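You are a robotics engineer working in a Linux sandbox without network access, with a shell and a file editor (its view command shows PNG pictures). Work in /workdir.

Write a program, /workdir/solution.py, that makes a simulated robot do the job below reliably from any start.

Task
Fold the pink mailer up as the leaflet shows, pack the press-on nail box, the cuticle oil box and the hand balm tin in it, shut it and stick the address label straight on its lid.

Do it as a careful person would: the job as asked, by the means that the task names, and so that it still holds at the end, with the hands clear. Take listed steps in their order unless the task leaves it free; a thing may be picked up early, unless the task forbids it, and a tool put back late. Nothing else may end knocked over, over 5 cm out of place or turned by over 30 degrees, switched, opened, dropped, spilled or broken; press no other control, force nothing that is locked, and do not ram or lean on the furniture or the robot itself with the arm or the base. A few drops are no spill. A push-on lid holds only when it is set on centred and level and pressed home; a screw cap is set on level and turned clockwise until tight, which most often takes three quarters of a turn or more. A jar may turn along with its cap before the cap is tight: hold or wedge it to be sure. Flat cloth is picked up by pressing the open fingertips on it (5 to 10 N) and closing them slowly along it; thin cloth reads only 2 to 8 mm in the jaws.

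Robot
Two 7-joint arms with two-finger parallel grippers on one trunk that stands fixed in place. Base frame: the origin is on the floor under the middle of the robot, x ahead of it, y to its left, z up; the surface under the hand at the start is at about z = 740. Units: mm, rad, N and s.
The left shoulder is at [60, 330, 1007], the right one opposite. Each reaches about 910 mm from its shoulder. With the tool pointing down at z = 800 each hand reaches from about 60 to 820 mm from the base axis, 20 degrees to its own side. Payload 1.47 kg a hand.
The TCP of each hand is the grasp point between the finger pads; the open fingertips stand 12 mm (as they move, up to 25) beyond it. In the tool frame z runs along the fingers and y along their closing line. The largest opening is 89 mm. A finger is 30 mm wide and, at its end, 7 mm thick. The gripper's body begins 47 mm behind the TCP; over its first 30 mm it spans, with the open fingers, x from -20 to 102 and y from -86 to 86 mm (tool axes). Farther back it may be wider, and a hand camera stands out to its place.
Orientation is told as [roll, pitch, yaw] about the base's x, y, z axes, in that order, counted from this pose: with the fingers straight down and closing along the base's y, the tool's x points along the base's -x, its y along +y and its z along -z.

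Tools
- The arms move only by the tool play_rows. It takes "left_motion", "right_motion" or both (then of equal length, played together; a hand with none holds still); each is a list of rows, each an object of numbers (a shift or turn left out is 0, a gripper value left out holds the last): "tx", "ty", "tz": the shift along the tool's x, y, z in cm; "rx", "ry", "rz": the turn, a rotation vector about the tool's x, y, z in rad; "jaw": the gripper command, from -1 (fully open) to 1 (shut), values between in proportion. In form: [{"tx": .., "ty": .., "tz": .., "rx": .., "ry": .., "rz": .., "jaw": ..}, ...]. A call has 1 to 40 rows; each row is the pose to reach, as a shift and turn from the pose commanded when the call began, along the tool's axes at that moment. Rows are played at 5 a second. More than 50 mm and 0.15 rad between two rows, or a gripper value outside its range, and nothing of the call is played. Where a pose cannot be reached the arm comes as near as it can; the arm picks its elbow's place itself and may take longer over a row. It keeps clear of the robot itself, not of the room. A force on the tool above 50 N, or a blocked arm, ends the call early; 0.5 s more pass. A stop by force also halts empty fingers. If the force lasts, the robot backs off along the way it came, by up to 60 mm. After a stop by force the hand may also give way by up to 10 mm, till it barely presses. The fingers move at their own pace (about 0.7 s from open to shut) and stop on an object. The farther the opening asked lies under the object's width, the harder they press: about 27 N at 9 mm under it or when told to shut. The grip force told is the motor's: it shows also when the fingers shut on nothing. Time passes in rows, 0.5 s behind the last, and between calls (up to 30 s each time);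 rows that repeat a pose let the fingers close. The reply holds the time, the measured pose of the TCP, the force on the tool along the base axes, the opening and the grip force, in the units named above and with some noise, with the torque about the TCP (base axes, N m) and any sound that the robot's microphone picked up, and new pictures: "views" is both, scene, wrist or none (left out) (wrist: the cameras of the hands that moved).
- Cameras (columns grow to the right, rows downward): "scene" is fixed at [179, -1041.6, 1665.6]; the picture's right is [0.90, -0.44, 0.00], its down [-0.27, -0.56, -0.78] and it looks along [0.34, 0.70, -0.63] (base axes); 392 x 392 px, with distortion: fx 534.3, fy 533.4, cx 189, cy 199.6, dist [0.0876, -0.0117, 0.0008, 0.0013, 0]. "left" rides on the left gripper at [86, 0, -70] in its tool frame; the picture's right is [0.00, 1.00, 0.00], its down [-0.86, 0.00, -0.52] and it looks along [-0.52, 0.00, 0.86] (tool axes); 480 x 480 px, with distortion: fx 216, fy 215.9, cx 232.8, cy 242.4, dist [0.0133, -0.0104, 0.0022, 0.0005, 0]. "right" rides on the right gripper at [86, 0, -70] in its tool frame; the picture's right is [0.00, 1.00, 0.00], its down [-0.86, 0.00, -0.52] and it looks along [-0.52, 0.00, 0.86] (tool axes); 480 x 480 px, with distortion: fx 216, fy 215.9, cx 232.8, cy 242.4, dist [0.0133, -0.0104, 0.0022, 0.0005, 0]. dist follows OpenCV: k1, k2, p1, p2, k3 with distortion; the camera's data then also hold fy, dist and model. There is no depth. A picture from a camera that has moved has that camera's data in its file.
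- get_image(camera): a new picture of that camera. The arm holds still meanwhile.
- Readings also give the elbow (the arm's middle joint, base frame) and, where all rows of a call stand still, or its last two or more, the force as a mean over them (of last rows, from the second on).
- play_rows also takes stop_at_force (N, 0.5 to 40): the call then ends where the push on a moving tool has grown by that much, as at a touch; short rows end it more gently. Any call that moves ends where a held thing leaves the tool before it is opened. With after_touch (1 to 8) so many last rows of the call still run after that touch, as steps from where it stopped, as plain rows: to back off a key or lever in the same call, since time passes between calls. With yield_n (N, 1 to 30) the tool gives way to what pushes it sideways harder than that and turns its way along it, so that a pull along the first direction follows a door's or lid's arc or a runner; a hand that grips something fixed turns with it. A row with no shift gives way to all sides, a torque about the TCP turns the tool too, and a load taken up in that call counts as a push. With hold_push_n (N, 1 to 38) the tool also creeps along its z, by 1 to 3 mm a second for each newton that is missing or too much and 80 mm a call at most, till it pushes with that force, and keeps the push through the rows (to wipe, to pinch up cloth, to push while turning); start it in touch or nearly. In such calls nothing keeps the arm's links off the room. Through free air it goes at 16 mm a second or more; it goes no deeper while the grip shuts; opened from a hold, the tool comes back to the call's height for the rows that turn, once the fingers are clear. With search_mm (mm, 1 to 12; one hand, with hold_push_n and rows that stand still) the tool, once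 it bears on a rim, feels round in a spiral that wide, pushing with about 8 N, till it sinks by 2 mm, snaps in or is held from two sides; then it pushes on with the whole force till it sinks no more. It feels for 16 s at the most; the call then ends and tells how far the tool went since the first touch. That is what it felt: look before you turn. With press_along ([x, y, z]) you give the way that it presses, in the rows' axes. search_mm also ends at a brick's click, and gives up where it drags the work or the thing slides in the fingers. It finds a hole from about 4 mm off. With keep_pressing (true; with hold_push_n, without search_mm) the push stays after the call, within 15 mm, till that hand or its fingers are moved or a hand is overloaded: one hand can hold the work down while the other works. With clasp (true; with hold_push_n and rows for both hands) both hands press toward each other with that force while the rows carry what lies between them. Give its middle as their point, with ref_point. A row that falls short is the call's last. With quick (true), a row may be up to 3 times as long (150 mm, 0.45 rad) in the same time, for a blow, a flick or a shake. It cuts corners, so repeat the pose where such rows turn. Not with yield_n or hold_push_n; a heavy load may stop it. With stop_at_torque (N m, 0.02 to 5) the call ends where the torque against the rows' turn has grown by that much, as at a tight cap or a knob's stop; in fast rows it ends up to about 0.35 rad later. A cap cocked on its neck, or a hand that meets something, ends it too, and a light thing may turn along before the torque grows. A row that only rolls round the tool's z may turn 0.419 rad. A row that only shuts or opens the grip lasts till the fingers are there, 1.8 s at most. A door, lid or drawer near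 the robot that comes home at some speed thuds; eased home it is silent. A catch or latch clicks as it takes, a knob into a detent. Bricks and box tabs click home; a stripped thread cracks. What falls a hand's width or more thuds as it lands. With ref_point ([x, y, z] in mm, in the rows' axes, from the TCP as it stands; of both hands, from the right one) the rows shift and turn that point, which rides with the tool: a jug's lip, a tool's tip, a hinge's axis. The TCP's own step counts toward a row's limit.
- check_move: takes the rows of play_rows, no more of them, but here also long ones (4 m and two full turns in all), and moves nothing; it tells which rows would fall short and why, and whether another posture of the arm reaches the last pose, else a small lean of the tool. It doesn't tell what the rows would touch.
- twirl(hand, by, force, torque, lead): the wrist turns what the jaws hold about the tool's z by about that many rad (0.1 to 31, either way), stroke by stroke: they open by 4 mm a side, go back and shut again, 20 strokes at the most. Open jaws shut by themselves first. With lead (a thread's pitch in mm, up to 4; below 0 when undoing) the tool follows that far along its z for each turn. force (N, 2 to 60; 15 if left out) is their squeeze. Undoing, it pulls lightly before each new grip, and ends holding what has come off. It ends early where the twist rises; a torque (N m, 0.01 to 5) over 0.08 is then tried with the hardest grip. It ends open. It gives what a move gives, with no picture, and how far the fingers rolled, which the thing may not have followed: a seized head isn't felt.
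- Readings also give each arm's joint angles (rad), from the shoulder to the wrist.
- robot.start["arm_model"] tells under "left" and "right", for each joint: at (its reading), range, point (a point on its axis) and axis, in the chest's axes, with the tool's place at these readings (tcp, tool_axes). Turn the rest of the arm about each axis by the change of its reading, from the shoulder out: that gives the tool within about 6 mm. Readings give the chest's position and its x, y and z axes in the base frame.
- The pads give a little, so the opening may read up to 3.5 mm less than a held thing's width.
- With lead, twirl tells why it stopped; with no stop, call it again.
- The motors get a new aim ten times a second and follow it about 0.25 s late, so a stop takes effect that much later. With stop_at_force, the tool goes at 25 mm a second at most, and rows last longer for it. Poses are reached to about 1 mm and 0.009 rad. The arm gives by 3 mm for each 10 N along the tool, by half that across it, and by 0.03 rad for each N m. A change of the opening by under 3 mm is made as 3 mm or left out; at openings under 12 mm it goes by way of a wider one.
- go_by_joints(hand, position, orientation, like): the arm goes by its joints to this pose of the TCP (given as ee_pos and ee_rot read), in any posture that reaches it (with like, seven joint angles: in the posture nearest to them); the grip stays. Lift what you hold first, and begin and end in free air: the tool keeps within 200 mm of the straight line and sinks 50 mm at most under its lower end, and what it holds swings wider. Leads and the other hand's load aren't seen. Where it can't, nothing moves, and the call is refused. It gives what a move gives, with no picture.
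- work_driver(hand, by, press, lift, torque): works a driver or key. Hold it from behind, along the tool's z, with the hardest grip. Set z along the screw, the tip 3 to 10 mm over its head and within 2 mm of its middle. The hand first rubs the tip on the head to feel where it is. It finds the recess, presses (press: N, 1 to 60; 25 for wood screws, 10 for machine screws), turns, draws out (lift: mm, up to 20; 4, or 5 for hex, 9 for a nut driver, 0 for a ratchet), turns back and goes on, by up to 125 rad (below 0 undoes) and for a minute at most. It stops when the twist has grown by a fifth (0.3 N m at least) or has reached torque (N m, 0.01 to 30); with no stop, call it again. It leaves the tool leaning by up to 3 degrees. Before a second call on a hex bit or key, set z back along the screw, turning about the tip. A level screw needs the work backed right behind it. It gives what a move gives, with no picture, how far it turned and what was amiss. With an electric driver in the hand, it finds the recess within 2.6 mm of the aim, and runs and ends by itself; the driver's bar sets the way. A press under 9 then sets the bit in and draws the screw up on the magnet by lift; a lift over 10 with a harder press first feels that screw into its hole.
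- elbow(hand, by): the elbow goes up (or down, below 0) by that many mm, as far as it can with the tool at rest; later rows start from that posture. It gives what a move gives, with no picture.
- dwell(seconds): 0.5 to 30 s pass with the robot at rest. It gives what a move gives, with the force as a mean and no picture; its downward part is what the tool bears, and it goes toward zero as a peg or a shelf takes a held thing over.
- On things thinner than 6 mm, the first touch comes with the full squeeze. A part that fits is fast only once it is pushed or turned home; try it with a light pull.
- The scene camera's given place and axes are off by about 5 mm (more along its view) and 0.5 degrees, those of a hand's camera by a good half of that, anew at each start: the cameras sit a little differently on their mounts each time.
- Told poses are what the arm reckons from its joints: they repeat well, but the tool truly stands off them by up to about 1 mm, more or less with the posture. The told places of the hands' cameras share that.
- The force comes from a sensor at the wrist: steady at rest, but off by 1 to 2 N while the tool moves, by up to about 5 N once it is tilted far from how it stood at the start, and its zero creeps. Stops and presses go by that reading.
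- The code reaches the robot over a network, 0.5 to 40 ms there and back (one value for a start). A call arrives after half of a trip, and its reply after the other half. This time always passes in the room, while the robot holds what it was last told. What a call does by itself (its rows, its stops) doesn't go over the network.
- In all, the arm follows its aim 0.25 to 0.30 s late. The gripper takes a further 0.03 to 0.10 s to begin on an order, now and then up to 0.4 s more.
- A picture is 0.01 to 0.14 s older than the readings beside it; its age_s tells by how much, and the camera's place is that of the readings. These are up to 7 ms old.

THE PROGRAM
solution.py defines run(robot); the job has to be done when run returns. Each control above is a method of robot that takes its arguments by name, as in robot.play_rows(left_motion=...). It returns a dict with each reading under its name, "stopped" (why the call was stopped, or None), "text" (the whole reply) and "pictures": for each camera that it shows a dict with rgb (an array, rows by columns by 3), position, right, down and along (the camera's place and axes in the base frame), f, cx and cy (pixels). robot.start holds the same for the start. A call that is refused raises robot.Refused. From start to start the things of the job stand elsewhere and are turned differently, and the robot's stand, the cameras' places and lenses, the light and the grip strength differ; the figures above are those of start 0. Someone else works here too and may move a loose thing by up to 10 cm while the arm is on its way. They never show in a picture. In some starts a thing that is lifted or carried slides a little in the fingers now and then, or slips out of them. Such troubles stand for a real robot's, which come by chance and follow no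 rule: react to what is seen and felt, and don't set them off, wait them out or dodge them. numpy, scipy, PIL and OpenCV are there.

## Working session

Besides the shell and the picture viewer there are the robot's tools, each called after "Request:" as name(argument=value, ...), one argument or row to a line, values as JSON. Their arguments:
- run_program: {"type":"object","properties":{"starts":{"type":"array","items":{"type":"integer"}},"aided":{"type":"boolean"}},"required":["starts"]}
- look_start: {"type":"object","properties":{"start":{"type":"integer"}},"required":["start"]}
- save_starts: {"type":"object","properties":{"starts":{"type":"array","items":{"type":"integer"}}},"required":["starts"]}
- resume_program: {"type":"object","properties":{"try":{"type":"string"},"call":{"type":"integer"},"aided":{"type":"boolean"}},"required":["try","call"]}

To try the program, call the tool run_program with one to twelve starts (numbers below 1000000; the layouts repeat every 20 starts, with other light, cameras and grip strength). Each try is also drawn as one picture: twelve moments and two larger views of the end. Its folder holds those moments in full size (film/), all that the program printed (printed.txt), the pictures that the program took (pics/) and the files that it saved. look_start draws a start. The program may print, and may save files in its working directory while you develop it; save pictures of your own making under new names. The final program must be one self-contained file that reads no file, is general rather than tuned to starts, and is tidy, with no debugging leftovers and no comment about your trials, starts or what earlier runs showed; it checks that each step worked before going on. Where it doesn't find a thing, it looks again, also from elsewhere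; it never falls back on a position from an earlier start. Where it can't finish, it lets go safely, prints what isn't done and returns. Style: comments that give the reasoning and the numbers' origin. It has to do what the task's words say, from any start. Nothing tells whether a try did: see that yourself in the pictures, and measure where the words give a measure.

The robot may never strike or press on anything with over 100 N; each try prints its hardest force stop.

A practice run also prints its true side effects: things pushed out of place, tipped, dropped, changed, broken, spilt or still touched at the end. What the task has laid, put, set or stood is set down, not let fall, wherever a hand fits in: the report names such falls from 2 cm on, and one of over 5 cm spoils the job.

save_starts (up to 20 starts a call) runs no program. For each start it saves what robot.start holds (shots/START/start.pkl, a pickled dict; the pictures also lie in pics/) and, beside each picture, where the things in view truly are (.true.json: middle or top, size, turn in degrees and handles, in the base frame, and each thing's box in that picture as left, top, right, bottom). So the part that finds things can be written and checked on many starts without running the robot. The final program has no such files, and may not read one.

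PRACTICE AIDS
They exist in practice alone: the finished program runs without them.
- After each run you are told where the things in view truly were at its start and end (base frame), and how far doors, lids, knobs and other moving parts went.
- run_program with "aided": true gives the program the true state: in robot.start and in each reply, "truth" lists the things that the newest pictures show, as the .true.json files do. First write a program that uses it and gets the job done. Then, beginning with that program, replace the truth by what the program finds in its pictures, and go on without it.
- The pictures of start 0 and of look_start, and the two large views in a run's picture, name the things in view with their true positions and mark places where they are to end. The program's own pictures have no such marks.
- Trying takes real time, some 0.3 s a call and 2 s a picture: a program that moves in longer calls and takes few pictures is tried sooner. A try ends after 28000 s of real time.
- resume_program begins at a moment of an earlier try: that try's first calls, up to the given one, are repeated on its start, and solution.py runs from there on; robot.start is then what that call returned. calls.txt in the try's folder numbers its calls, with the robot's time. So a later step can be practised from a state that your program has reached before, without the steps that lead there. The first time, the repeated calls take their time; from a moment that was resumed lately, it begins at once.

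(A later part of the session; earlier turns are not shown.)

```bash
cd /workdir; cat src/e_fold.py
```

```text
# ---------------------------------------------------------------- folding the tray
# A crease that is bent and let go keeps only about 0.57 of (bend - 10 degrees), so every panel is
# bent far past the angle at which it is to stay. All poses are worked out in the mailer's frame.

HELD_CARD = (1.5, 5.0)                           # the opening with one layer of card in the jaws
HELD_SIDE = (7.0, 12.0)                          # and with the three layers of a rolled side wall
LID_AT = vec(0, 61.0, 60.3)                      # the lid's foot, with the back wall upright
FLAPS = [(-223, 223, -60, 60)]                   # room that the side panels take while they lie flat
WALLED = FLAPS + [(-150, 150, 60, 110)]          # with the back wall, its ears and the wings' feet
BLANK = FLAPS + [(-150, 150, -118, 118), (-136, 136, 118, 225), (-83, 83, 225, 283)]
# Corners of the shut fingers' end, from its middle: the pads, and the ribs on their backs.
FINGER_END = np.array([(i * x, j * y, z) for x, y, z in ((15, 6, 0), (8, 12.6, -7.5))
                       for i in (-1, 1) for j in (-1, 1)])


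def holds(arms, side, limits=HELD_CARD):
    return limits[0] < arms.gap(side) < limits[1]


def against(point, normal, R):
    """Shut fingers that just touch the face of the card whose middle is at `point`."""
    return tips_at(point + normal * (MID + (-(FINGER_END @ R.T) @ normal).max()), R, 0)


def push_to_edge(bench):
    """Flat card can't be picked off the table, so slide the blank until its front wall overhangs
    the edge by 34 mm. Fingertips pressed on it slip as readily as it does; instead they stand on the
    table in the two corners behind the side panels, which also turns it square."""
    arms = bench.arms

    def behind(frame, room, w):
        # The lean lifts the cameras over the feeder.
        return {s: arms.eased(s, frame(tips_at((s * 174, 62 + room, w), aim((s * 0.12, 0, -1), s * X), 0)))
                for s in NAME}

    def paths(*stops):
        return {s: [stop[s] for stop in stops] for s in NAME}

    for attempt in range(6):
        box, goal = bench.box, bench.roomiest(BLANK, [bench.edge + 84], (0, bench.mailer["y"]))
        shift, turn = goal.origin - box.origin, goal.yaw - box.yaw
        if shift[0] > -6 and abs(turn) < 4:
            return
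        arms.fly(behind(box, 8, 120))
        bench.see_mailer([LEFT, RIGHT])
        if np.linalg.norm(bench.box.origin - box.origin) > 5:
            continue
        arms.play(paths(behind(box, 8, 3.5)))
        n = int(np.hypot(np.linalg.norm(shift), 3 * turn) / 8) + 2
        way = [behind(Frame(box.origin + shift * t, box.yaw + turn * t), 0, 2.5) for t in np.linspace(0, 1, n)]
        arms.play(paths(*[behind(box, 8, 2.5)] * 4, *way, way[-1]), hold_push_n=4)
        arms.play(paths(behind(goal, 5, 10), behind(goal, 5, 120)))
        bench.mailer.update(x=goal.origin[0], y=goal.origin[1], yaw=goal.yaw)
        bench.see_mailer([LEFT, RIGHT])
    raise Trouble("the blank could not be slid to the table's edge")


def wall_grip(side, wall, gap):
    """Jaws 24 mm deep astride the front wall, which stands at `wall` degrees. The hand tilts 20 degrees
    to its own side, so that both hands fit on the wall."""
    c, s = cos_sin(wall)
    w = max(MID + WALL_V * s - 24, 10)
    return tips_at((side * 31, -WALL_V - c * (WALL_V + w / s) / 2, w), aim((-side * 0.364, 0, -1), side * X), gap)


def take_wall(bench, side):
    """Grip the front wall from above and free the other hand. The closing jaws draw the wall upright,
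    and rise with its edge, which would stick on the pad."""
    arms = bench.arms
    if bench.holder == side:
        return
    bench.inspect(side, 270, {"front": 25})
    box, wall = bench.box, min(bench.mailer["front"], 90)
    if wall < 25:
        raise Trouble("the front wall does not stand up")
    arms.fly({side: box(wall_grip(side, wall, 70)).backed(60)})
    arms.move(side, *[box(wall_grip(side, wall, gap)) for gap in (70, 55, 40)],
              *[box(wall_grip(side, a, 24 / np.tan(np.radians(a)))) for a in np.linspace(max(wall, 35), 90, 5)],
              *[box(wall_grip(side, 90, 0))] * 2)
    if not holds(arms, side, (1.5, 8)):
        raise Trouble("the front wall could not be gripped")
    if bench.holder:
        let_go(bench, bench.holder)
    else:
        arms.move(side, arms.at[side].raised(-16), step=2, stop_at_force=3)
        arms.ease(side)
    bench.holder, bench.mailer["front"] = side, 88.0


def take_side(bench, side):
    """Grip a rolled side wall from above, unless that hand has kept hold of it."""
    arms = bench.arms
    if bench.holder == side:
        return
    bench.inspect(side, 25, {"lid": 4}, spread=True)
    pose = bench.box(tips_at((side * EAR_U, -15, 30), aim(-Z, -Y), 0))
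    arms.fly({side: pose.raised(70).opened(36)})
    arms.move(side, pose.opened(36))
    arms.grip(side, 0)
    if not holds(arms, side, HELD_SIDE):
        raise Trouble(f"the {NAME[side]} wall could not be gripped")
    bench.holder = side


def let_go(bench, side):
    bench.arms.grip(side, 25, rows=4)
    bench.arms.move(side, bench.arms.at[side].backed(70))


def pin(bench, side, u, v):
    """Hold the card down with the shut fingertips, leaning out of the other hand's way."""
    pose = bench.arms.eased(side, bench.box(tips_at((u, v, 12), aim((-0.4 * side, -0.3, -1), side * X), 0)))
    bench.arms.fly({side: pose.raised(35)})
    bench.arms.move(side, pose)
    bench.arms.press(side, 25, keep=True)


def wall_push(side, u, wall):
    """Shut fingers under the front wall, 40 mm from its crease. They lean by 32 degrees, so up to
    58 the wall's edge rides on them, and from there on their tips push its face."""
    c, s = cos_sin(wall)
    along, outward = vec(0, -c, s), vec(0, -s, -c)
    crease, R = vec(u, -WALL_V, MID), aim((0, np.tan(np.radians(32)), -1), -side * X)
    if wall > 58:
        return against(crease + along * 40, outward, R)
    back = np.cross(X, R[:, 2])
    return tips_at(crease + along * 58.5 + outward * MID - back * 12.6 + R[:, 2] * 30, R, 0)


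def raise_front_wall(bench):
    """One hand pins the floor. The other reaches under the overhanging wall and pushes it over to
    135 degrees, which leaves it at 65. Then it can be taken from above."""
    arms = bench.arms
    if bench.mailer["front"] > 30:
        return take_wall(bench, LEFT)
    push_to_edge(bench)
    # The farther hand pushes, on the far part of the wall: a nearer arm would have to fold up.
    # The pin stands in line with the push, or the blank would turn about it.
    box, side = bench.box, LEFT if bench.mailer["y"] < 0 else RIGHT
    u = np.clip(box.origin[1] - side * 60, -60, 60)
    under = box(wall_push(side, u, -10))
    bench.hover(side, 90, 0)
    pin(bench, -side, u, 35)
    arms.fly({side: under.shifted(box.way(0, -40, 70))})
    path = [box(wall_push(side, u, a)) for a in (*range(-10, 136, 5), 135, *range(120, 59, -15))]
    arms.move(side, under.shifted(box.way(0, -30, 0)), *path, path[-1].backed(70))
    arms.move(-side, arms.at[-side].backed(50))
    for hand in (side, -side):
        bench.hover(hand, 270)
    bench.mailer["front"] = 65.0
    take_wall(bench, LEFT)


def crease_back_wall(bench):
    """The long lid hangs on the back wall and would give first, so the crease is made from the other
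    side: the lid is pinned and the floor swung over the back wall by the front wall, to 145 degrees,
    where the ears meet the side panels. Set down again, the wall stands at about 60 degrees."""
    arms = bench.arms
    take_wall(bench, LEFT)
    bench.see_mailer([RIGHT, LEFT], {"front": 5})
    grip = bench.box.local(arms.at[LEFT]).turned(-X, vec(0, -WALL_V, MID), 90 - bench.mailer["front"])
    # Near enough for the hand to reach over, with the crease on the table and clear of the leaflet.
    x = np.clip(400, bench.edge - 40, bench.edge + 20)
    here = bench.roomiest(BLANK, [x], (x, np.clip(bench.mailer["y"], -60, 20)), tall=[(-223, 223, 60, 165)])

    def swung(box, floor, wall, lift=0.0):
        return box(grip.turned(-X, vec(0, -WALL_V, MID), wall - 90)
                   .turned(-X, vec(0, WALL_V, MID), floor)).raised(lift)

    def wall(floor):
        return np.interp(floor, (0, 100, 145), (90, -10, -25))      # keeps the hand nearly upright

    bench.slide(LEFT, here)
    # From 25 degrees on, a lid that an earlier swing has left standing lies low enough to be pinned.
    arms.move(LEFT, *[swung(here, a, wall(a)) for a in range(5, 26, 5)])
    pin(bench, RIGHT, 60, 180)
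    arms.move(LEFT, *[swung(here, a, wall(a)) for a in range(30, 121, 5)])
    # Past the upright the crease can no longer skid through under the hand, and the pin can go.
    away = arms.at[RIGHT].backed(30)
    arms.move(RIGHT, away, away.shifted(here.way(150, -20, 120)))
    arms.move(LEFT, *[swung(here, a, wall(a), -1) for a in (*range(125, 146, 5), 145, 145)])
    arms.move(LEFT, *[swung(here, a, wall(a), (145 - a) / 6) for a in range(140, 94, -5)],
              *[swung(here, a, max(-10, 90 - 1.25 * a), min(8, a / 10)) for a in range(90, -1, -5)])
    bench.mailer["back"] = 60.0
    if not holds(arms, LEFT):
        raise Trouble("the front wall slipped out of the fingers")
    bench.slide(LEFT, place_for_ears(bench, LEFT))
    bench.inspect(RIGHT, 270, {"back": 10, "lid": 4, "front": 4})
    if bench.mailer["back"] < 50:
        raise Trouble("the back wall does not stand up")


def tray_xs(bench):
    """From where the whole floor lies on the table to a little behind that."""
    return bench.edge + np.arange(65, 131, 5.0)


def place_for_ears(bench, side):
    """The right hand needs room by the feeder; the left one for getting under the left panel later."""
    if side == RIGHT:
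        return bench.roomiest(WALLED, tray_xs(bench), (450, -40), tall=[(0, 290, -110, 90), (0, 265, 90, 145)])
    return bench.roomiest(WALLED, tray_xs(bench), (450, -80), low=[(-255, 0, -40, 10)])


def ear_push(side, end, wall, ear, lean, out=34, up=22, forward=0):
    """Shut fingers behind the ear of that wall, `out` from its crease and `up` along the wall."""
    c, s = cos_sin(wall)
    along, inward = vec(0, end * c, s), vec(0, -end * s, c)
    c, s = cos_sin(ear)
    point = vec(side * EAR_U, end * WALL_V, MID) + along * up + (side * X * c + inward * s) * out
    R = aim(-Z - side * X * np.tan(np.radians(lean)) + Y * np.tan(np.radians(forward)), -Y)
    return against(point, side * X * s - inward * c, R)


def fold_ears(bench, side):
    """Sweep both ears of one side round to 170 degrees, which leaves them at about 85. The hand
    comes back the same way, so that it doesn't brush them open."""
    arms = bench.arms
    take_wall(bench, -side)
    bench.slide(-side, place_for_ears(bench, side))
    bench.inspect(side, 25, {"back": 5, "lid": 4, "front": 4}, spread=True)
    box, wall = bench.box, bench.mailer["back"]
    sweep = (*range(-10, 171, 12), 170, *range(150, 69, -20))

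    def front(ear):
        return arms.eased(side, box(ear_push(side, FRONT, 90, ear, 15)))

    def back(ear):
        # The hand starts out sideways to get in under the wing, and ends leaning away from the lid.
        return box(ear_push(side, BACK, wall, ear, np.interp(ear, (45, 100), (40, 15)),
                            np.interp(ear, (0, 60), (42, 34)), np.interp(ear, (0, 60), (22, 18)),
                            np.interp(ear, (45, 100), (0, 10 + max(0, wall - 65)))))

    arms.fly({side: front(-20).raised(70)})
    arms.move(side, front(-20), *map(front, sweep), front(70).raised(60))
    beside = back(-15).shifted(box.way(side * 32, 0, 25))
    arms.move(side, beside.shifted(box.way(0, -60, 30)), beside, back(-15))
    arms.move(side, *map(back, sweep), back(70).shifted(box.way(side * 30, -30, 60)))
    bench.mailer.update({("front ear", side): 85.0, ("back ear", side): 85.0})
    arms.fly({side: Pose(box.point(side * 235, -20, 210), upright(side, 25), OPEN)})


def square_walls(bench):
    """A side panel only rolls over ears whose walls stand upright, so the right hand must hold both
    walls at once, by the tips of both right ears. Pulled upright and let go, the back wall stops 10
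    degrees higher than before, and then the tips are just near enough for one grip. Pushed down, the
    pads slide on the front ear and take the back ear along."""
    arms = bench.arms
    take_wall(bench, LEFT)
    bench.slide(LEFT, place_for_ears(bench, LEFT))
    bench.inspect(RIGHT, 25, {"back": 5, "lid": 4, "front": 4}, spread=True)
    box, leaning = bench.box, bench.mailer["back"]

    def on_back_ear(wall, u, gap):
        return box(tips_at((u, 22, 22), aim((0, 0.3, -1), -Y), gap).turned(X, vec(0, WALL_V, MID), wall - 90))

    def on_tips(u, v, gap, lean=3):
        return box(tips_at((u, v, 30), aim((0, np.tan(np.radians(lean)), -1), -Y), gap))

    closing = np.linspace(EAR_U + 3, EAR_U, 5)
    arms.fly({RIGHT: on_back_ear(leaning, closing[0], 30).backed(55)})
    arms.move(RIGHT, on_back_ear(leaning, closing[0], 30), *[on_back_ear(leaning, u, 0) for u in closing])
    if not holds(arms, RIGHT):
        raise Trouble("the right back ear could not be gripped")
    arms.move(RIGHT, *[on_back_ear(a, EAR_U, 0) for a in (*np.linspace(leaning, 88, 6), 88)])
    arms.move(RIGHT, *[on_back_ear(a, EAR_U, 0) for a in (84, 80, 76, 72, 72)])
    arms.grip(RIGHT, 26, rows=4)
    arms.move(RIGHT, on_tips(closing[0], 6, 26), *[on_tips(u, 6, 0) for u in closing])
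    # Rocking keeps the pads sliding until the fingertips stand on the floor. By then the front ear is
    # jammed down and its wall leans in by 2 degrees, where the side wall's top has only 1.5 to spare;
    # so the hand ends tipped back on the fingertips' rear corner, which lifts that ear by 2 mm.
    arms.move(RIGHT, *[on_tips(EAR_U, np.interp(row, (6, 14), (6, -1)), 0, lean)
                       for row, lean in enumerate((3, 7, 11, 7) * 6 + (3, 1, -1, -3, -5, -5))], hold_push_n=38)
    arms.ease(RIGHT)
    if not holds(arms, RIGHT):
        raise Trouble("the right ears could not be gripped")
    let_go(bench, LEFT)
    bench.holder = None
    bench.mailer.update({"back": 89.0, "front": 88.0, ("front ear", RIGHT): 90.0, ("back ear", RIGHT): 90.0})
    bench.try_angles(bench.inspect(LEFT, 25, {"back": 5, "lid": 4}, spread=True), ["front"])
    if bench.mailer["back"] < 84 or bench.mailer["front"] < 60:
        raise Trouble("the walls do not stand upright")
    bench.mailer["front"] = 88.0


def lean_lid_back(bench):
    """A side panel rises only 4 mm in front of the lid's wing, so the lid must not lean forward.
    Pushed back by 20 degrees, it stays at about 5."""
    def at(lid):
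        c, s = cos_sin(lid)
        return bench.box(against(LID_AT + vec(-50, -100 * s, 100 * c), -Y, aim((0, 0.25, -1), -Y)))

    bench.arms.fly({LEFT: at(18).raised(30)})
    bench.arms.move(LEFT, *map(at, (18, *range(12, -21, -4), *range(-20, 19, 6))))
    bench.mailer["lid"] = -5.0


# The fingertips' ways round a side panel: u, w, the hand's lean and its opening. Open fingers give way
# when pushed on their backs, so shut ones first raise the panel and crease its top over the ears.
# Then the outer finger backs the outer wall while the inner one draws the far half down inside.
CREASE = [(206, 9.5, 45, 0), (182, 54, 45, 0), (144, 86, 45, 0), (104, 98, 45, 0), (81, 94, 45, 0),
          (67, 81, 45, 0), (61, 65, 45, 0), (63, 55, 45, 0)]
ROLL = [(175, 62, 52, 46), (94, 68.5, 52, 46), (81.7, 54, 35, 47), (80.4, 40.3, 20, 41), (84, 33, 10, 31),
        (85, 24, 4, 29), (86, 16, 0, 30)]


def roll_side(bench, side):
    """Roll a side panel over the ears until its tabs click into the floor, and keep hold of it."""
    arms = bench.arms
    bench.inspect(side, 25, {"back": 3, "lid": 4, "front": 3}, spread=True)
    box, held = bench.box, arms.at[-side]

    def at(u, w, lean, gap):
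        c, s = cos_sin(lean)
        return box(tips_at((side * u, -15, w), aim((-side * s, 0, -c), -Y), gap))

    arms.fly({side: at(262, 90, 45, 0)})
    if not bench.mailer["top", side]:
        # The other hand tips the tray by 5.5 degrees: the panel's end rises 30 mm, room for the fingers.
        tipped = held.turned(box.way(0, -side, 0), box.point(-side * OUTER_U, 0, 0), 5.5)
        arms.play({side: [at(262, 60, 45, 0), at(226, 9.5, 45, 0), at(*CREASE[0]), at(*CREASE[0])],
                   -side: [tipped, tipped, tipped, held]})
        arms.move(side, *[at(*key) for key in (*between(CREASE, 3), CREASE[-1], *CREASE[:1:-1])], at(175, 80, 52, 0))
    bench.mailer.update(side_wall(side, SPRUNG))
    arms.heard = ""
    arms.move(side, *[at(*key) for key in (ROLL[0], *between(ROLL, 4))])
    # Two pinches bend the inner wall home, and its tabs catch in their slots. A push on the wall's
    # top seats them.
    for u in (EAR_U - 5, EAR_U):
        arms.move(side, *[at(u, 14, 0, 0)] * 8, *[at(u, 14, 0, 36)] * 5)
    arms.move(side, at(EAR_U, 90, 0, 36), *[at(EAR_U, 90, 0, 0)] * 3, at(EAR_U, 70, 0, 0))
    arms.press(side, 15)
    arms.move(side, at(EAR_U, 90, 0, 0), *[at(EAR_U, 90, 0, 36)] * 2)
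    if "click" not in arms.heard:
        raise Trouble(f"the {NAME[side]} wall did not lock")
    bench.mailer.update({**side_wall(side, LOCKED), ("front ear", side): 90.0, ("back ear", side): 90.0})
    arms.move(side, at(EAR_U, 30, 0, 36))
    arms.grip(side, 0)
    if not holds(arms, side, HELD_SIDE):
        raise Trouble(f"the {NAME[side]} wall could not be gripped")
    arms.grip(-side, 30, rows=4)
    arms.move(-side, arms.at[-side].raised(85))
    bench.holder = side


def fold_right_ears(bench):
    fold_ears(bench, RIGHT)


def fold_left_ears(bench):
    fold_ears(bench, LEFT)


def roll_left_side(bench):
    if not bench.locked(LEFT):
        square_walls(bench)
        lean_lid_back(bench)
        roll_side(bench, LEFT)


def roll_right_side(bench):
    if bench.locked(RIGHT):
        return
    take_side(bench, LEFT)
    # The right hand works from far out, so it needs room beside or before the feeder.
    bench.slide(LEFT, bench.roomiest([(-100, 223, -60, 60)], tray_xs(bench), (450, 40),
                                     tall=[(0, 370, -130, 45)], low=[(0, 255, -60, 60)]))
    roll_side(bench, RIGHT)
```

```bash
cd /workdir; cat src/f_pack.py src/g_shut.py
```

```text
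# ---------------------------------------------------------------- packing
# The goods end side by side from u = -73 to 66, 10 mm clear of where the lid's wings come down. For
# each: u and v where it is lowered, and the hand's turn, which keeps it off the walls and the lid.

PLACES = {NAILS: (-34, 2, 0), OIL: (25, 4, 0), TIN: (41, 0, 55)}
LEANING = rot(Y, -8) @ DOWN                      # leans the hand away from the standing lid
TIP_HEIGHT = 5.0                                 # fingertips above a thing's underside
TRAY_HEIGHT = 62.0


def place_tray(bench):
    """Slide the tray to where it stays, with room for the left hand to pick and for the right hand
    to lie level with the label, and let go of it."""
    take_side(bench, RIGHT)
    goal = bench.roomiest([(-100, 100, -60, 60)], tray_xs(bench), (450, -60),
                          tall=[(0, 400, -70, 20), (0, 190, -100, 90)], low=[(-270, 100, -130, 130)])
    bench.slide(RIGHT, goal)
    bench.arms.grip(RIGHT, 30, rows=4)
    bench.arms.move(RIGHT, bench.arms.at[RIGHT].raised(85))
    bench.holder = None
    bench.inspect(RIGHT, 270, {"back": 2, "lid": 4}, out=235)


def grasp(bench, good):
    """The grasp across the thing, of the possible turns the one that keeps the fingers clearest of
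    its neighbours and the camera off the lid, and otherwise needs the least turning later."""
    model, box = bench.things[good], bench.box
    others = np.vstack([block.border(there) for block, there in bench.things.items() if block is not good])

    def pose(yaw):
        return tips_at(frame_of(model).point(0, 0, TIP_HEIGHT), rot(Z, yaw) @ LEANING, good.width)

    def cost(yaw):
        p, R, _ = pose(yaw)
        beside = np.abs((others - p) @ R)[:, :2] - (15, good.width / 2 + 20)
        u, v, _ = box.R.T @ (p + R @ vec(86, 0, -70) - box.origin)
        to_lid = np.hypot(max(abs(u) - 135, 0), v - 61)
        return yaw + 100 * max(5 - beside.max(1).min(), 0) + 100 * max(45 - to_lid, 0)

    yaws = np.arange(30, 330, 10) if good.round else np.arange((model["yaw"] - 25) % 180 + 25, 330, 180)
    return pose(min(yaws, key=cost))


def locate(bench, good):
    """Find the thing again from straight above. If it has been moved, look wider from higher up."""
    for height, span in ((110, 40), (260, 200), (330, 350)):
        above = grasp(bench, good).raised(height).opened(min(good.width + 30, OPEN))
        bench.arms.fly({LEFT: bench.arms.eased(LEFT, above)})
        before = frame_of(bench.things[good]).origin
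        if bench.find(good, bench.look(LEFT), span):
            return height == 110 and np.linalg.norm(frame_of(bench.things[good]).origin - before) < 15
    raise Trouble(f"the {good.name} was not found")


def pick(bench, good):
    """Take the thing off the table, and tell if that worked."""
    arms = bench.arms
    if not locate(bench, good):
        return False
    pose = grasp(bench, good).opened(good.width + 14)
    arms.fly({LEFT: pose.raised(good.height + 8)})
    if not arms.move(LEFT, pose, stop_at_force=5):
        # 4 mm under its width is about the lightest grip that these jaws have.
        if abs(arms.grip(LEFT, good.width - 4) - good.width) < 3.6:
            return True
        arms.grip(LEFT, good.width + 14)
    arms.move(LEFT, arms.at[LEFT].raised(60))
    return False


def put_in(bench, good):
    """Carry the thing low over the table and round the lid, lift it over the side wall and set it
    down by touch."""
    arms = bench.arms
    u, v, turn = PLACES[good]

    def at(u, v, w, turn=turn):
        R = rot(Z, 90 + turn) @ LEANING
        return bench.box(tips_at((u, v, w + TIP_HEIGHT), R, good.width)).opened(None)

    arms.carrying = LEFT
    lifted = arms.at[LEFT].raised(30)
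    arms.move(LEFT, lifted, lifted.shifted(bench.box.way(min(-260 - bench.box.local(lifted).p[0], 0), 0, 0)))
    arms.fly({LEFT: at(-260, -10, 30, max(turn, 30))})
    bench.see_mailer([RIGHT])
    over = TRAY_HEIGHT + 20
    arms.move(LEFT, at(-175, -5, over), at(u, v - 4, over), at(u, v, 35))
    if arms.reading(LEFT, "finger_force") < 4:
        raise Slipped()
    arms.move(LEFT, at(u, v, -2), stop_at_force=3)
    arms.carrying = None
    arms.grip(LEFT, good.width + 6, rows=4)
    arms.move(LEFT, arms.at[LEFT].shifted(bench.box.way(0, -5, 85)))


def close_up(bench):
    """Push the two boxes together to the left: the fingers' room between them is needed for the tin."""
    def at(u, w):
        return bench.box(against(vec(u - MID, 0, w), X, aim((0.3, 0.14, -1), -Y)))

    start, end = PLACES[OIL][0] + OIL.width / 2 + 6, NAILS.width + OIL.width - 73
    bench.arms.move(LEFT, *[at(start, 90)] * 3, at(start, 10))
    bench.arms.move(LEFT, at(end, 10), at(end + 5, 10), step=5)
    bench.arms.move(LEFT, at(end + 5, 100))


def packed(bench, good, view):
    """Is the thing's colour seen in the tray, over a third of its size or more? Print takes the rest."""
    u, v = np.mgrid[-88:89, -56:57].reshape(2, -1)
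    points = np.c_[u, v, np.full(len(u), CARD + good.height)] @ bench.box.R.T + bench.box.origin
    inside = sample(view.mask(good.colour), view.project(points)[None])[0] > 0.5
    if inside.sum() < good.length * good.width / 3:
        return False
    bench.things[good].update(zip("xy", points[inside].mean(0)))
    return True


def pack_goods(bench):
    arms, angles = bench.arms, {"back": 2, "lid": 4}
    bench.inspect(LEFT, 25, angles)
    for good in GOODS[len(bench.packed):]:
        for attempt in range(7):
            if attempt == 0 or arms.at[LEFT].p[2] > bench.box.origin[2] + 200:
                bench.hover(LEFT, 25)
            if not pick(bench, good):
                continue
            try:
                put_in(bench, good)
                if good is OIL:
                    close_up(bench)
            except Slipped:
                arms.carrying = None
                bench.things[good].update(zip("xy", arms.at[LEFT].p))
                arms.move(LEFT, arms.at[LEFT].raised(90))
            if packed(bench, good, bench.inspect(LEFT, 25, angles)[0]):
                bench.packed.append(good)
                break
        else:
            raise Trouble(f"the {good.name} could not be packed")


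# ---------------------------------------------------------------- shutting

LID_LENGTH = LID_V - BACK_V


def slanted(side):
    """Fingers pointing in and down from that side, closing across the standing lid."""
    return aim((-side, 0, -1), side * X)


def wing_sweep(side, wing):
    """Shut fingers behind a wing of the standing lid, 32 mm from its crease."""
    c, s = cos_sin(wing)
    return against(vec(side * (WING_U + 32 * c), LID_AT[1] - 32 * s, 128), vec(side * s, c, 0), slanted(side))


def wing_pinch(side, wing):
    """Open jaws with one finger on the wing and the other behind the lid, ready to squeeze."""
    c, s = cos_sin(wing)
    turn = rot(Z, side * np.interp(wing, (100, 150), (25, 0)))
    R, across, normal = turn @ slanted(side), turn @ Y, vec(side * s, c, 0)
    front = vec(side * (WING_U + 26 * c), LID_AT[1] - 26 * s, 122) + normal * (MID + 15 * abs(R[:, 0] @ normal))
    gap = (LID_AT[1] + np.interp(wing, (100, 150), (18, 4)) - front[1]) / across[1]
    return tips_at(front + across * gap / 2, R, gap)


def flap_sweep(side, flap):
    """Shut fingers behind the tuck flap of the standing lid, 34 mm from its crease."""
    c, s = cos_sin(flap)
    point = LID_AT + vec(side * 10, 0.5 - 34 * s, LID_LENGTH + 34 * c)
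    return against(point, vec(0, c, s), aim(-Z, side * X))


def closing_side(bench):
    """The hand on whose side the mailer stands has the reach to work over its middle."""
    return LEFT if bench.mailer["y"] > 0 else RIGHT


def hold_lid(bench, side, u, w):
    arms, hold = bench.arms, bench.box(tips_at((side * u, LID_AT[1], w), slanted(side), 0))
    arms.fly({side: hold.backed(90).opened(40)})
    arms.move(side, hold.opened(40))
    arms.grip(side, 0)
    if not holds(arms, side):
        raise Trouble("the lid could not be gripped")


def release_lid(bench, side):
    bench.arms.grip(side, 30, rows=4)
    bench.arms.move(side, bench.arms.at[side].backed(90))


def fold_flap(bench):
    """Sweep the tuck flap round to 160 degrees, which leaves it at 78: still springy enough to hold
    the lid shut against the front wall. The other hand holds the lid under the flap's way."""
    arms, box, side = bench.arms, bench.box, closing_side(bench)
    hold_lid(bench, -side, 74, 112)
    path = [box(flap_sweep(side, a)) for a in (-20, *range(-10, 161, 10), 160, *range(140, 39, -20))]
    arms.move(side, arms.at[side].raised(90))
    arms.fly({side: path[0].raised(50)})
    arms.move(side, *path, path[-1].raised(30), path[-1].shifted(box.way(side * 150, 30, 60)))
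    bench.mailer["flap"] = 78.0
    release_lid(bench, -side)


def fold_wing(bench, side):
    """Sweep a wing round, and then squeeze it flat on the lid and keep it so."""
    arms, box = bench.arms, bench.box
    sweep = [box(wing_sweep(side, a)) for a in (-25, *range(-10, 150, 12), 150, 150, *range(130, 59, -20))]
    for attempt in range(3):
        if not bench.mailer["wing", side]:
            arms.fly({side: sweep[0].shifted(box.way(side * 60, 0, 60))})
            arms.move(side, *sweep, sweep[-1].shifted(box.way(side * 50, 0, 50)))
        arms.fly({side: box(wing_pinch(side, 65)).backed(70)})
        arms.move(side, *[box(wing_pinch(side, a)) for a in (65, *range(72, 161, 8))],
                  *[box(tips_at((side * (WING_U - 24), LID_AT[1] - 2, 122), slanted(side), 0))] * 5)
        bench.mailer["wing", side] = 100.0 * holds(arms, side, (5, 12))
        if bench.mailer["wing", side]:
            return
        release_lid(bench, side)
    raise Trouble("the lid's wing could not be squeezed flat")


def crease_lid(bench):
    """Fold the tuck flap and both wings far enough to stay inside the walls. The mailer is light, so
    one hand always holds the lid; for a wing as far in as the fingers go, or the twist would pry them
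    open. The right wing, squeezed for longer because it is the second hold, stays at 103 degrees and
    the left one at 92."""
    arms, side = bench.arms, closing_side(bench)
    if bench.mailer["lid"] > 60:
        return
    bench.hover(-side, 270)
    bench.inspect(side, 270, {"back": 2, "lid": 4})
    if not bench.mailer["flap"]:
        fold_flap(bench)
    if not bench.mailer["wing", RIGHT]:
        hold_lid(bench, LEFT, 62, 126)
    fold_wing(bench, RIGHT)
    release_lid(bench, LEFT)
    fold_wing(bench, LEFT)
    release = {s: [bench.box(wing_pinch(s, a)) for a in range(160, 79, -20)] for s in NAME}
    arms.play({s: path + [path[-1].backed(70)] for s, path in release.items()})


def cage(side, lid, flap, out):
    """Jaws over the crease between lid and tuck flap, with the lid `lid` degrees short of shut: the
    rear fingertip is on the lid, the front one on the flap, `out` from the crease."""
    c, s = cos_sin(lid)
    crease, normal = vec(side * 10, 59.5 - LID_LENGTH * c, LID_AT[2] + LID_LENGTH * s), vec(0, s, c)
    tilt = rot(X, -0.7 * max(0, lid - flap / 2))
    c, s = cos_sin(lid - flap)
    front = crease + vec(0, -c, s) * out + vec(0, s, c) * MID
    gap = (MID - (front - crease) @ normal) / (tilt @ Y @ normal)
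    return tips_at(front + tilt @ Y * gap / 2, aim(tilt @ -Z, side * X), gap)


def lid_push(side, lid):
    """The rear fingertip on the lid near its front edge, the front one clear of the front wall."""
    c, s = cos_sin(lid)
    front = 59.5 - LID_LENGTH * c - 14
    rear = 59.5 - (LID_LENGTH - 50) * c + MID * s
    w = LID_AT[2] + (LID_LENGTH - 50) * s + MID * c
    return tips_at((side * 10, (front + rear) / 2, w), aim(-Z, side * X), rear - front)


# How far the lid is short of shut, the flap's fold, and the front finger's place on the flap. The
# flap is bent in past square just while its end passes the front wall.
CLOSING = [(86, 72, 30), (70, 80, 32), (50, 90, 30), (35, 102, 28), (24, 106, 24), (17, 102, 19)]


def lid_is_home(bench, side):
    """Press the lid down near its front edge and let it up slowly: let go at once, it would spring
    out. Pictures from above can't tell its last few degrees, but the height of a light touch does."""
    arms, box = bench.arms, bench.box
    over = box(tips_at((side * 10, -35, TRAY_HEIGHT + 12), aim(-Z, side * X), 0))
    arms.move(side, arms.at[side].raised(20), *[over.raised(15)] * 3, over)
    for newtons in (8, 18):
        arms.press(side, newtons)
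        arms.move(side, arms.at[side].raised(12), step=1.5)
        arms.move(side, over.raised(-15), stop_at_force=1.5)
        ajar = arms.measured(side).p[2] - over.raised(-12).p[2]
        if ajar < 5:
            break
    arms.move(side, arms.at[side].raised(6), step=1.5)
    arms.move(side, arms.at[side].raised(60))
    return ajar < 5


def shut_lid(bench):
    arms, side = bench.arms, closing_side(bench)
    bench.hover(-side, 270)
    bench.inspect(side, 270, {"back": 2, "lid": 6, "flap": 8, ("wing", LEFT): 8, ("wing", RIGHT): 8})
    if bench.mailer["lid"] < 60:
        box = bench.box
        # The jaws come down wide enough for a lid that leans back, and draw it forward as they close.
        leaning = max(94 - bench.mailer["back"] - bench.mailer["lid"], 0)
        over = arms.eased(side, box(cage(side, 86, 66, 30)))
        over = over.opened(min(over.gap + 16 + 2 * LID_LENGTH * np.radians(leaning), OPEN))
        arms.move(side, arms.at[side].raised(50))
        arms.fly({side: arms.eased(side, over.raised(45))})
        path = [arms.eased(side, box(cage(side, *key))) for key in (CLOSING[0], *between(CLOSING, 4))]
        arms.move(side, over, over.opened(over.gap / 2 + path[0].gap / 2), *path)
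        arms.move(side, *[box(lid_push(side, a)) for a in (14, 11, 8, 6, 4, 2, 1, 0, -1, -2, -3)], stop_at_force=15)
        if arms.measured(side).p[2] > box(lid_push(side, 5)).p[2]:
            # Lifted straight, the jaws would take the mailer with them.
            arms.move(side, *[pose.opened(OPEN) for pose in path[::-2]], over.raised(30).opened(OPEN))
            raise Trouble("the lid stood on a wall")
        arms.move(side, arms.at[side].raised(15), step=5)
        bench.mailer.update({"lid": 90.0, "flap": 90.0, ("wing", LEFT): 90.0, ("wing", RIGHT): 90.0})
    if not lid_is_home(bench, side):
        raise Trouble("the lid did not stay shut")
```

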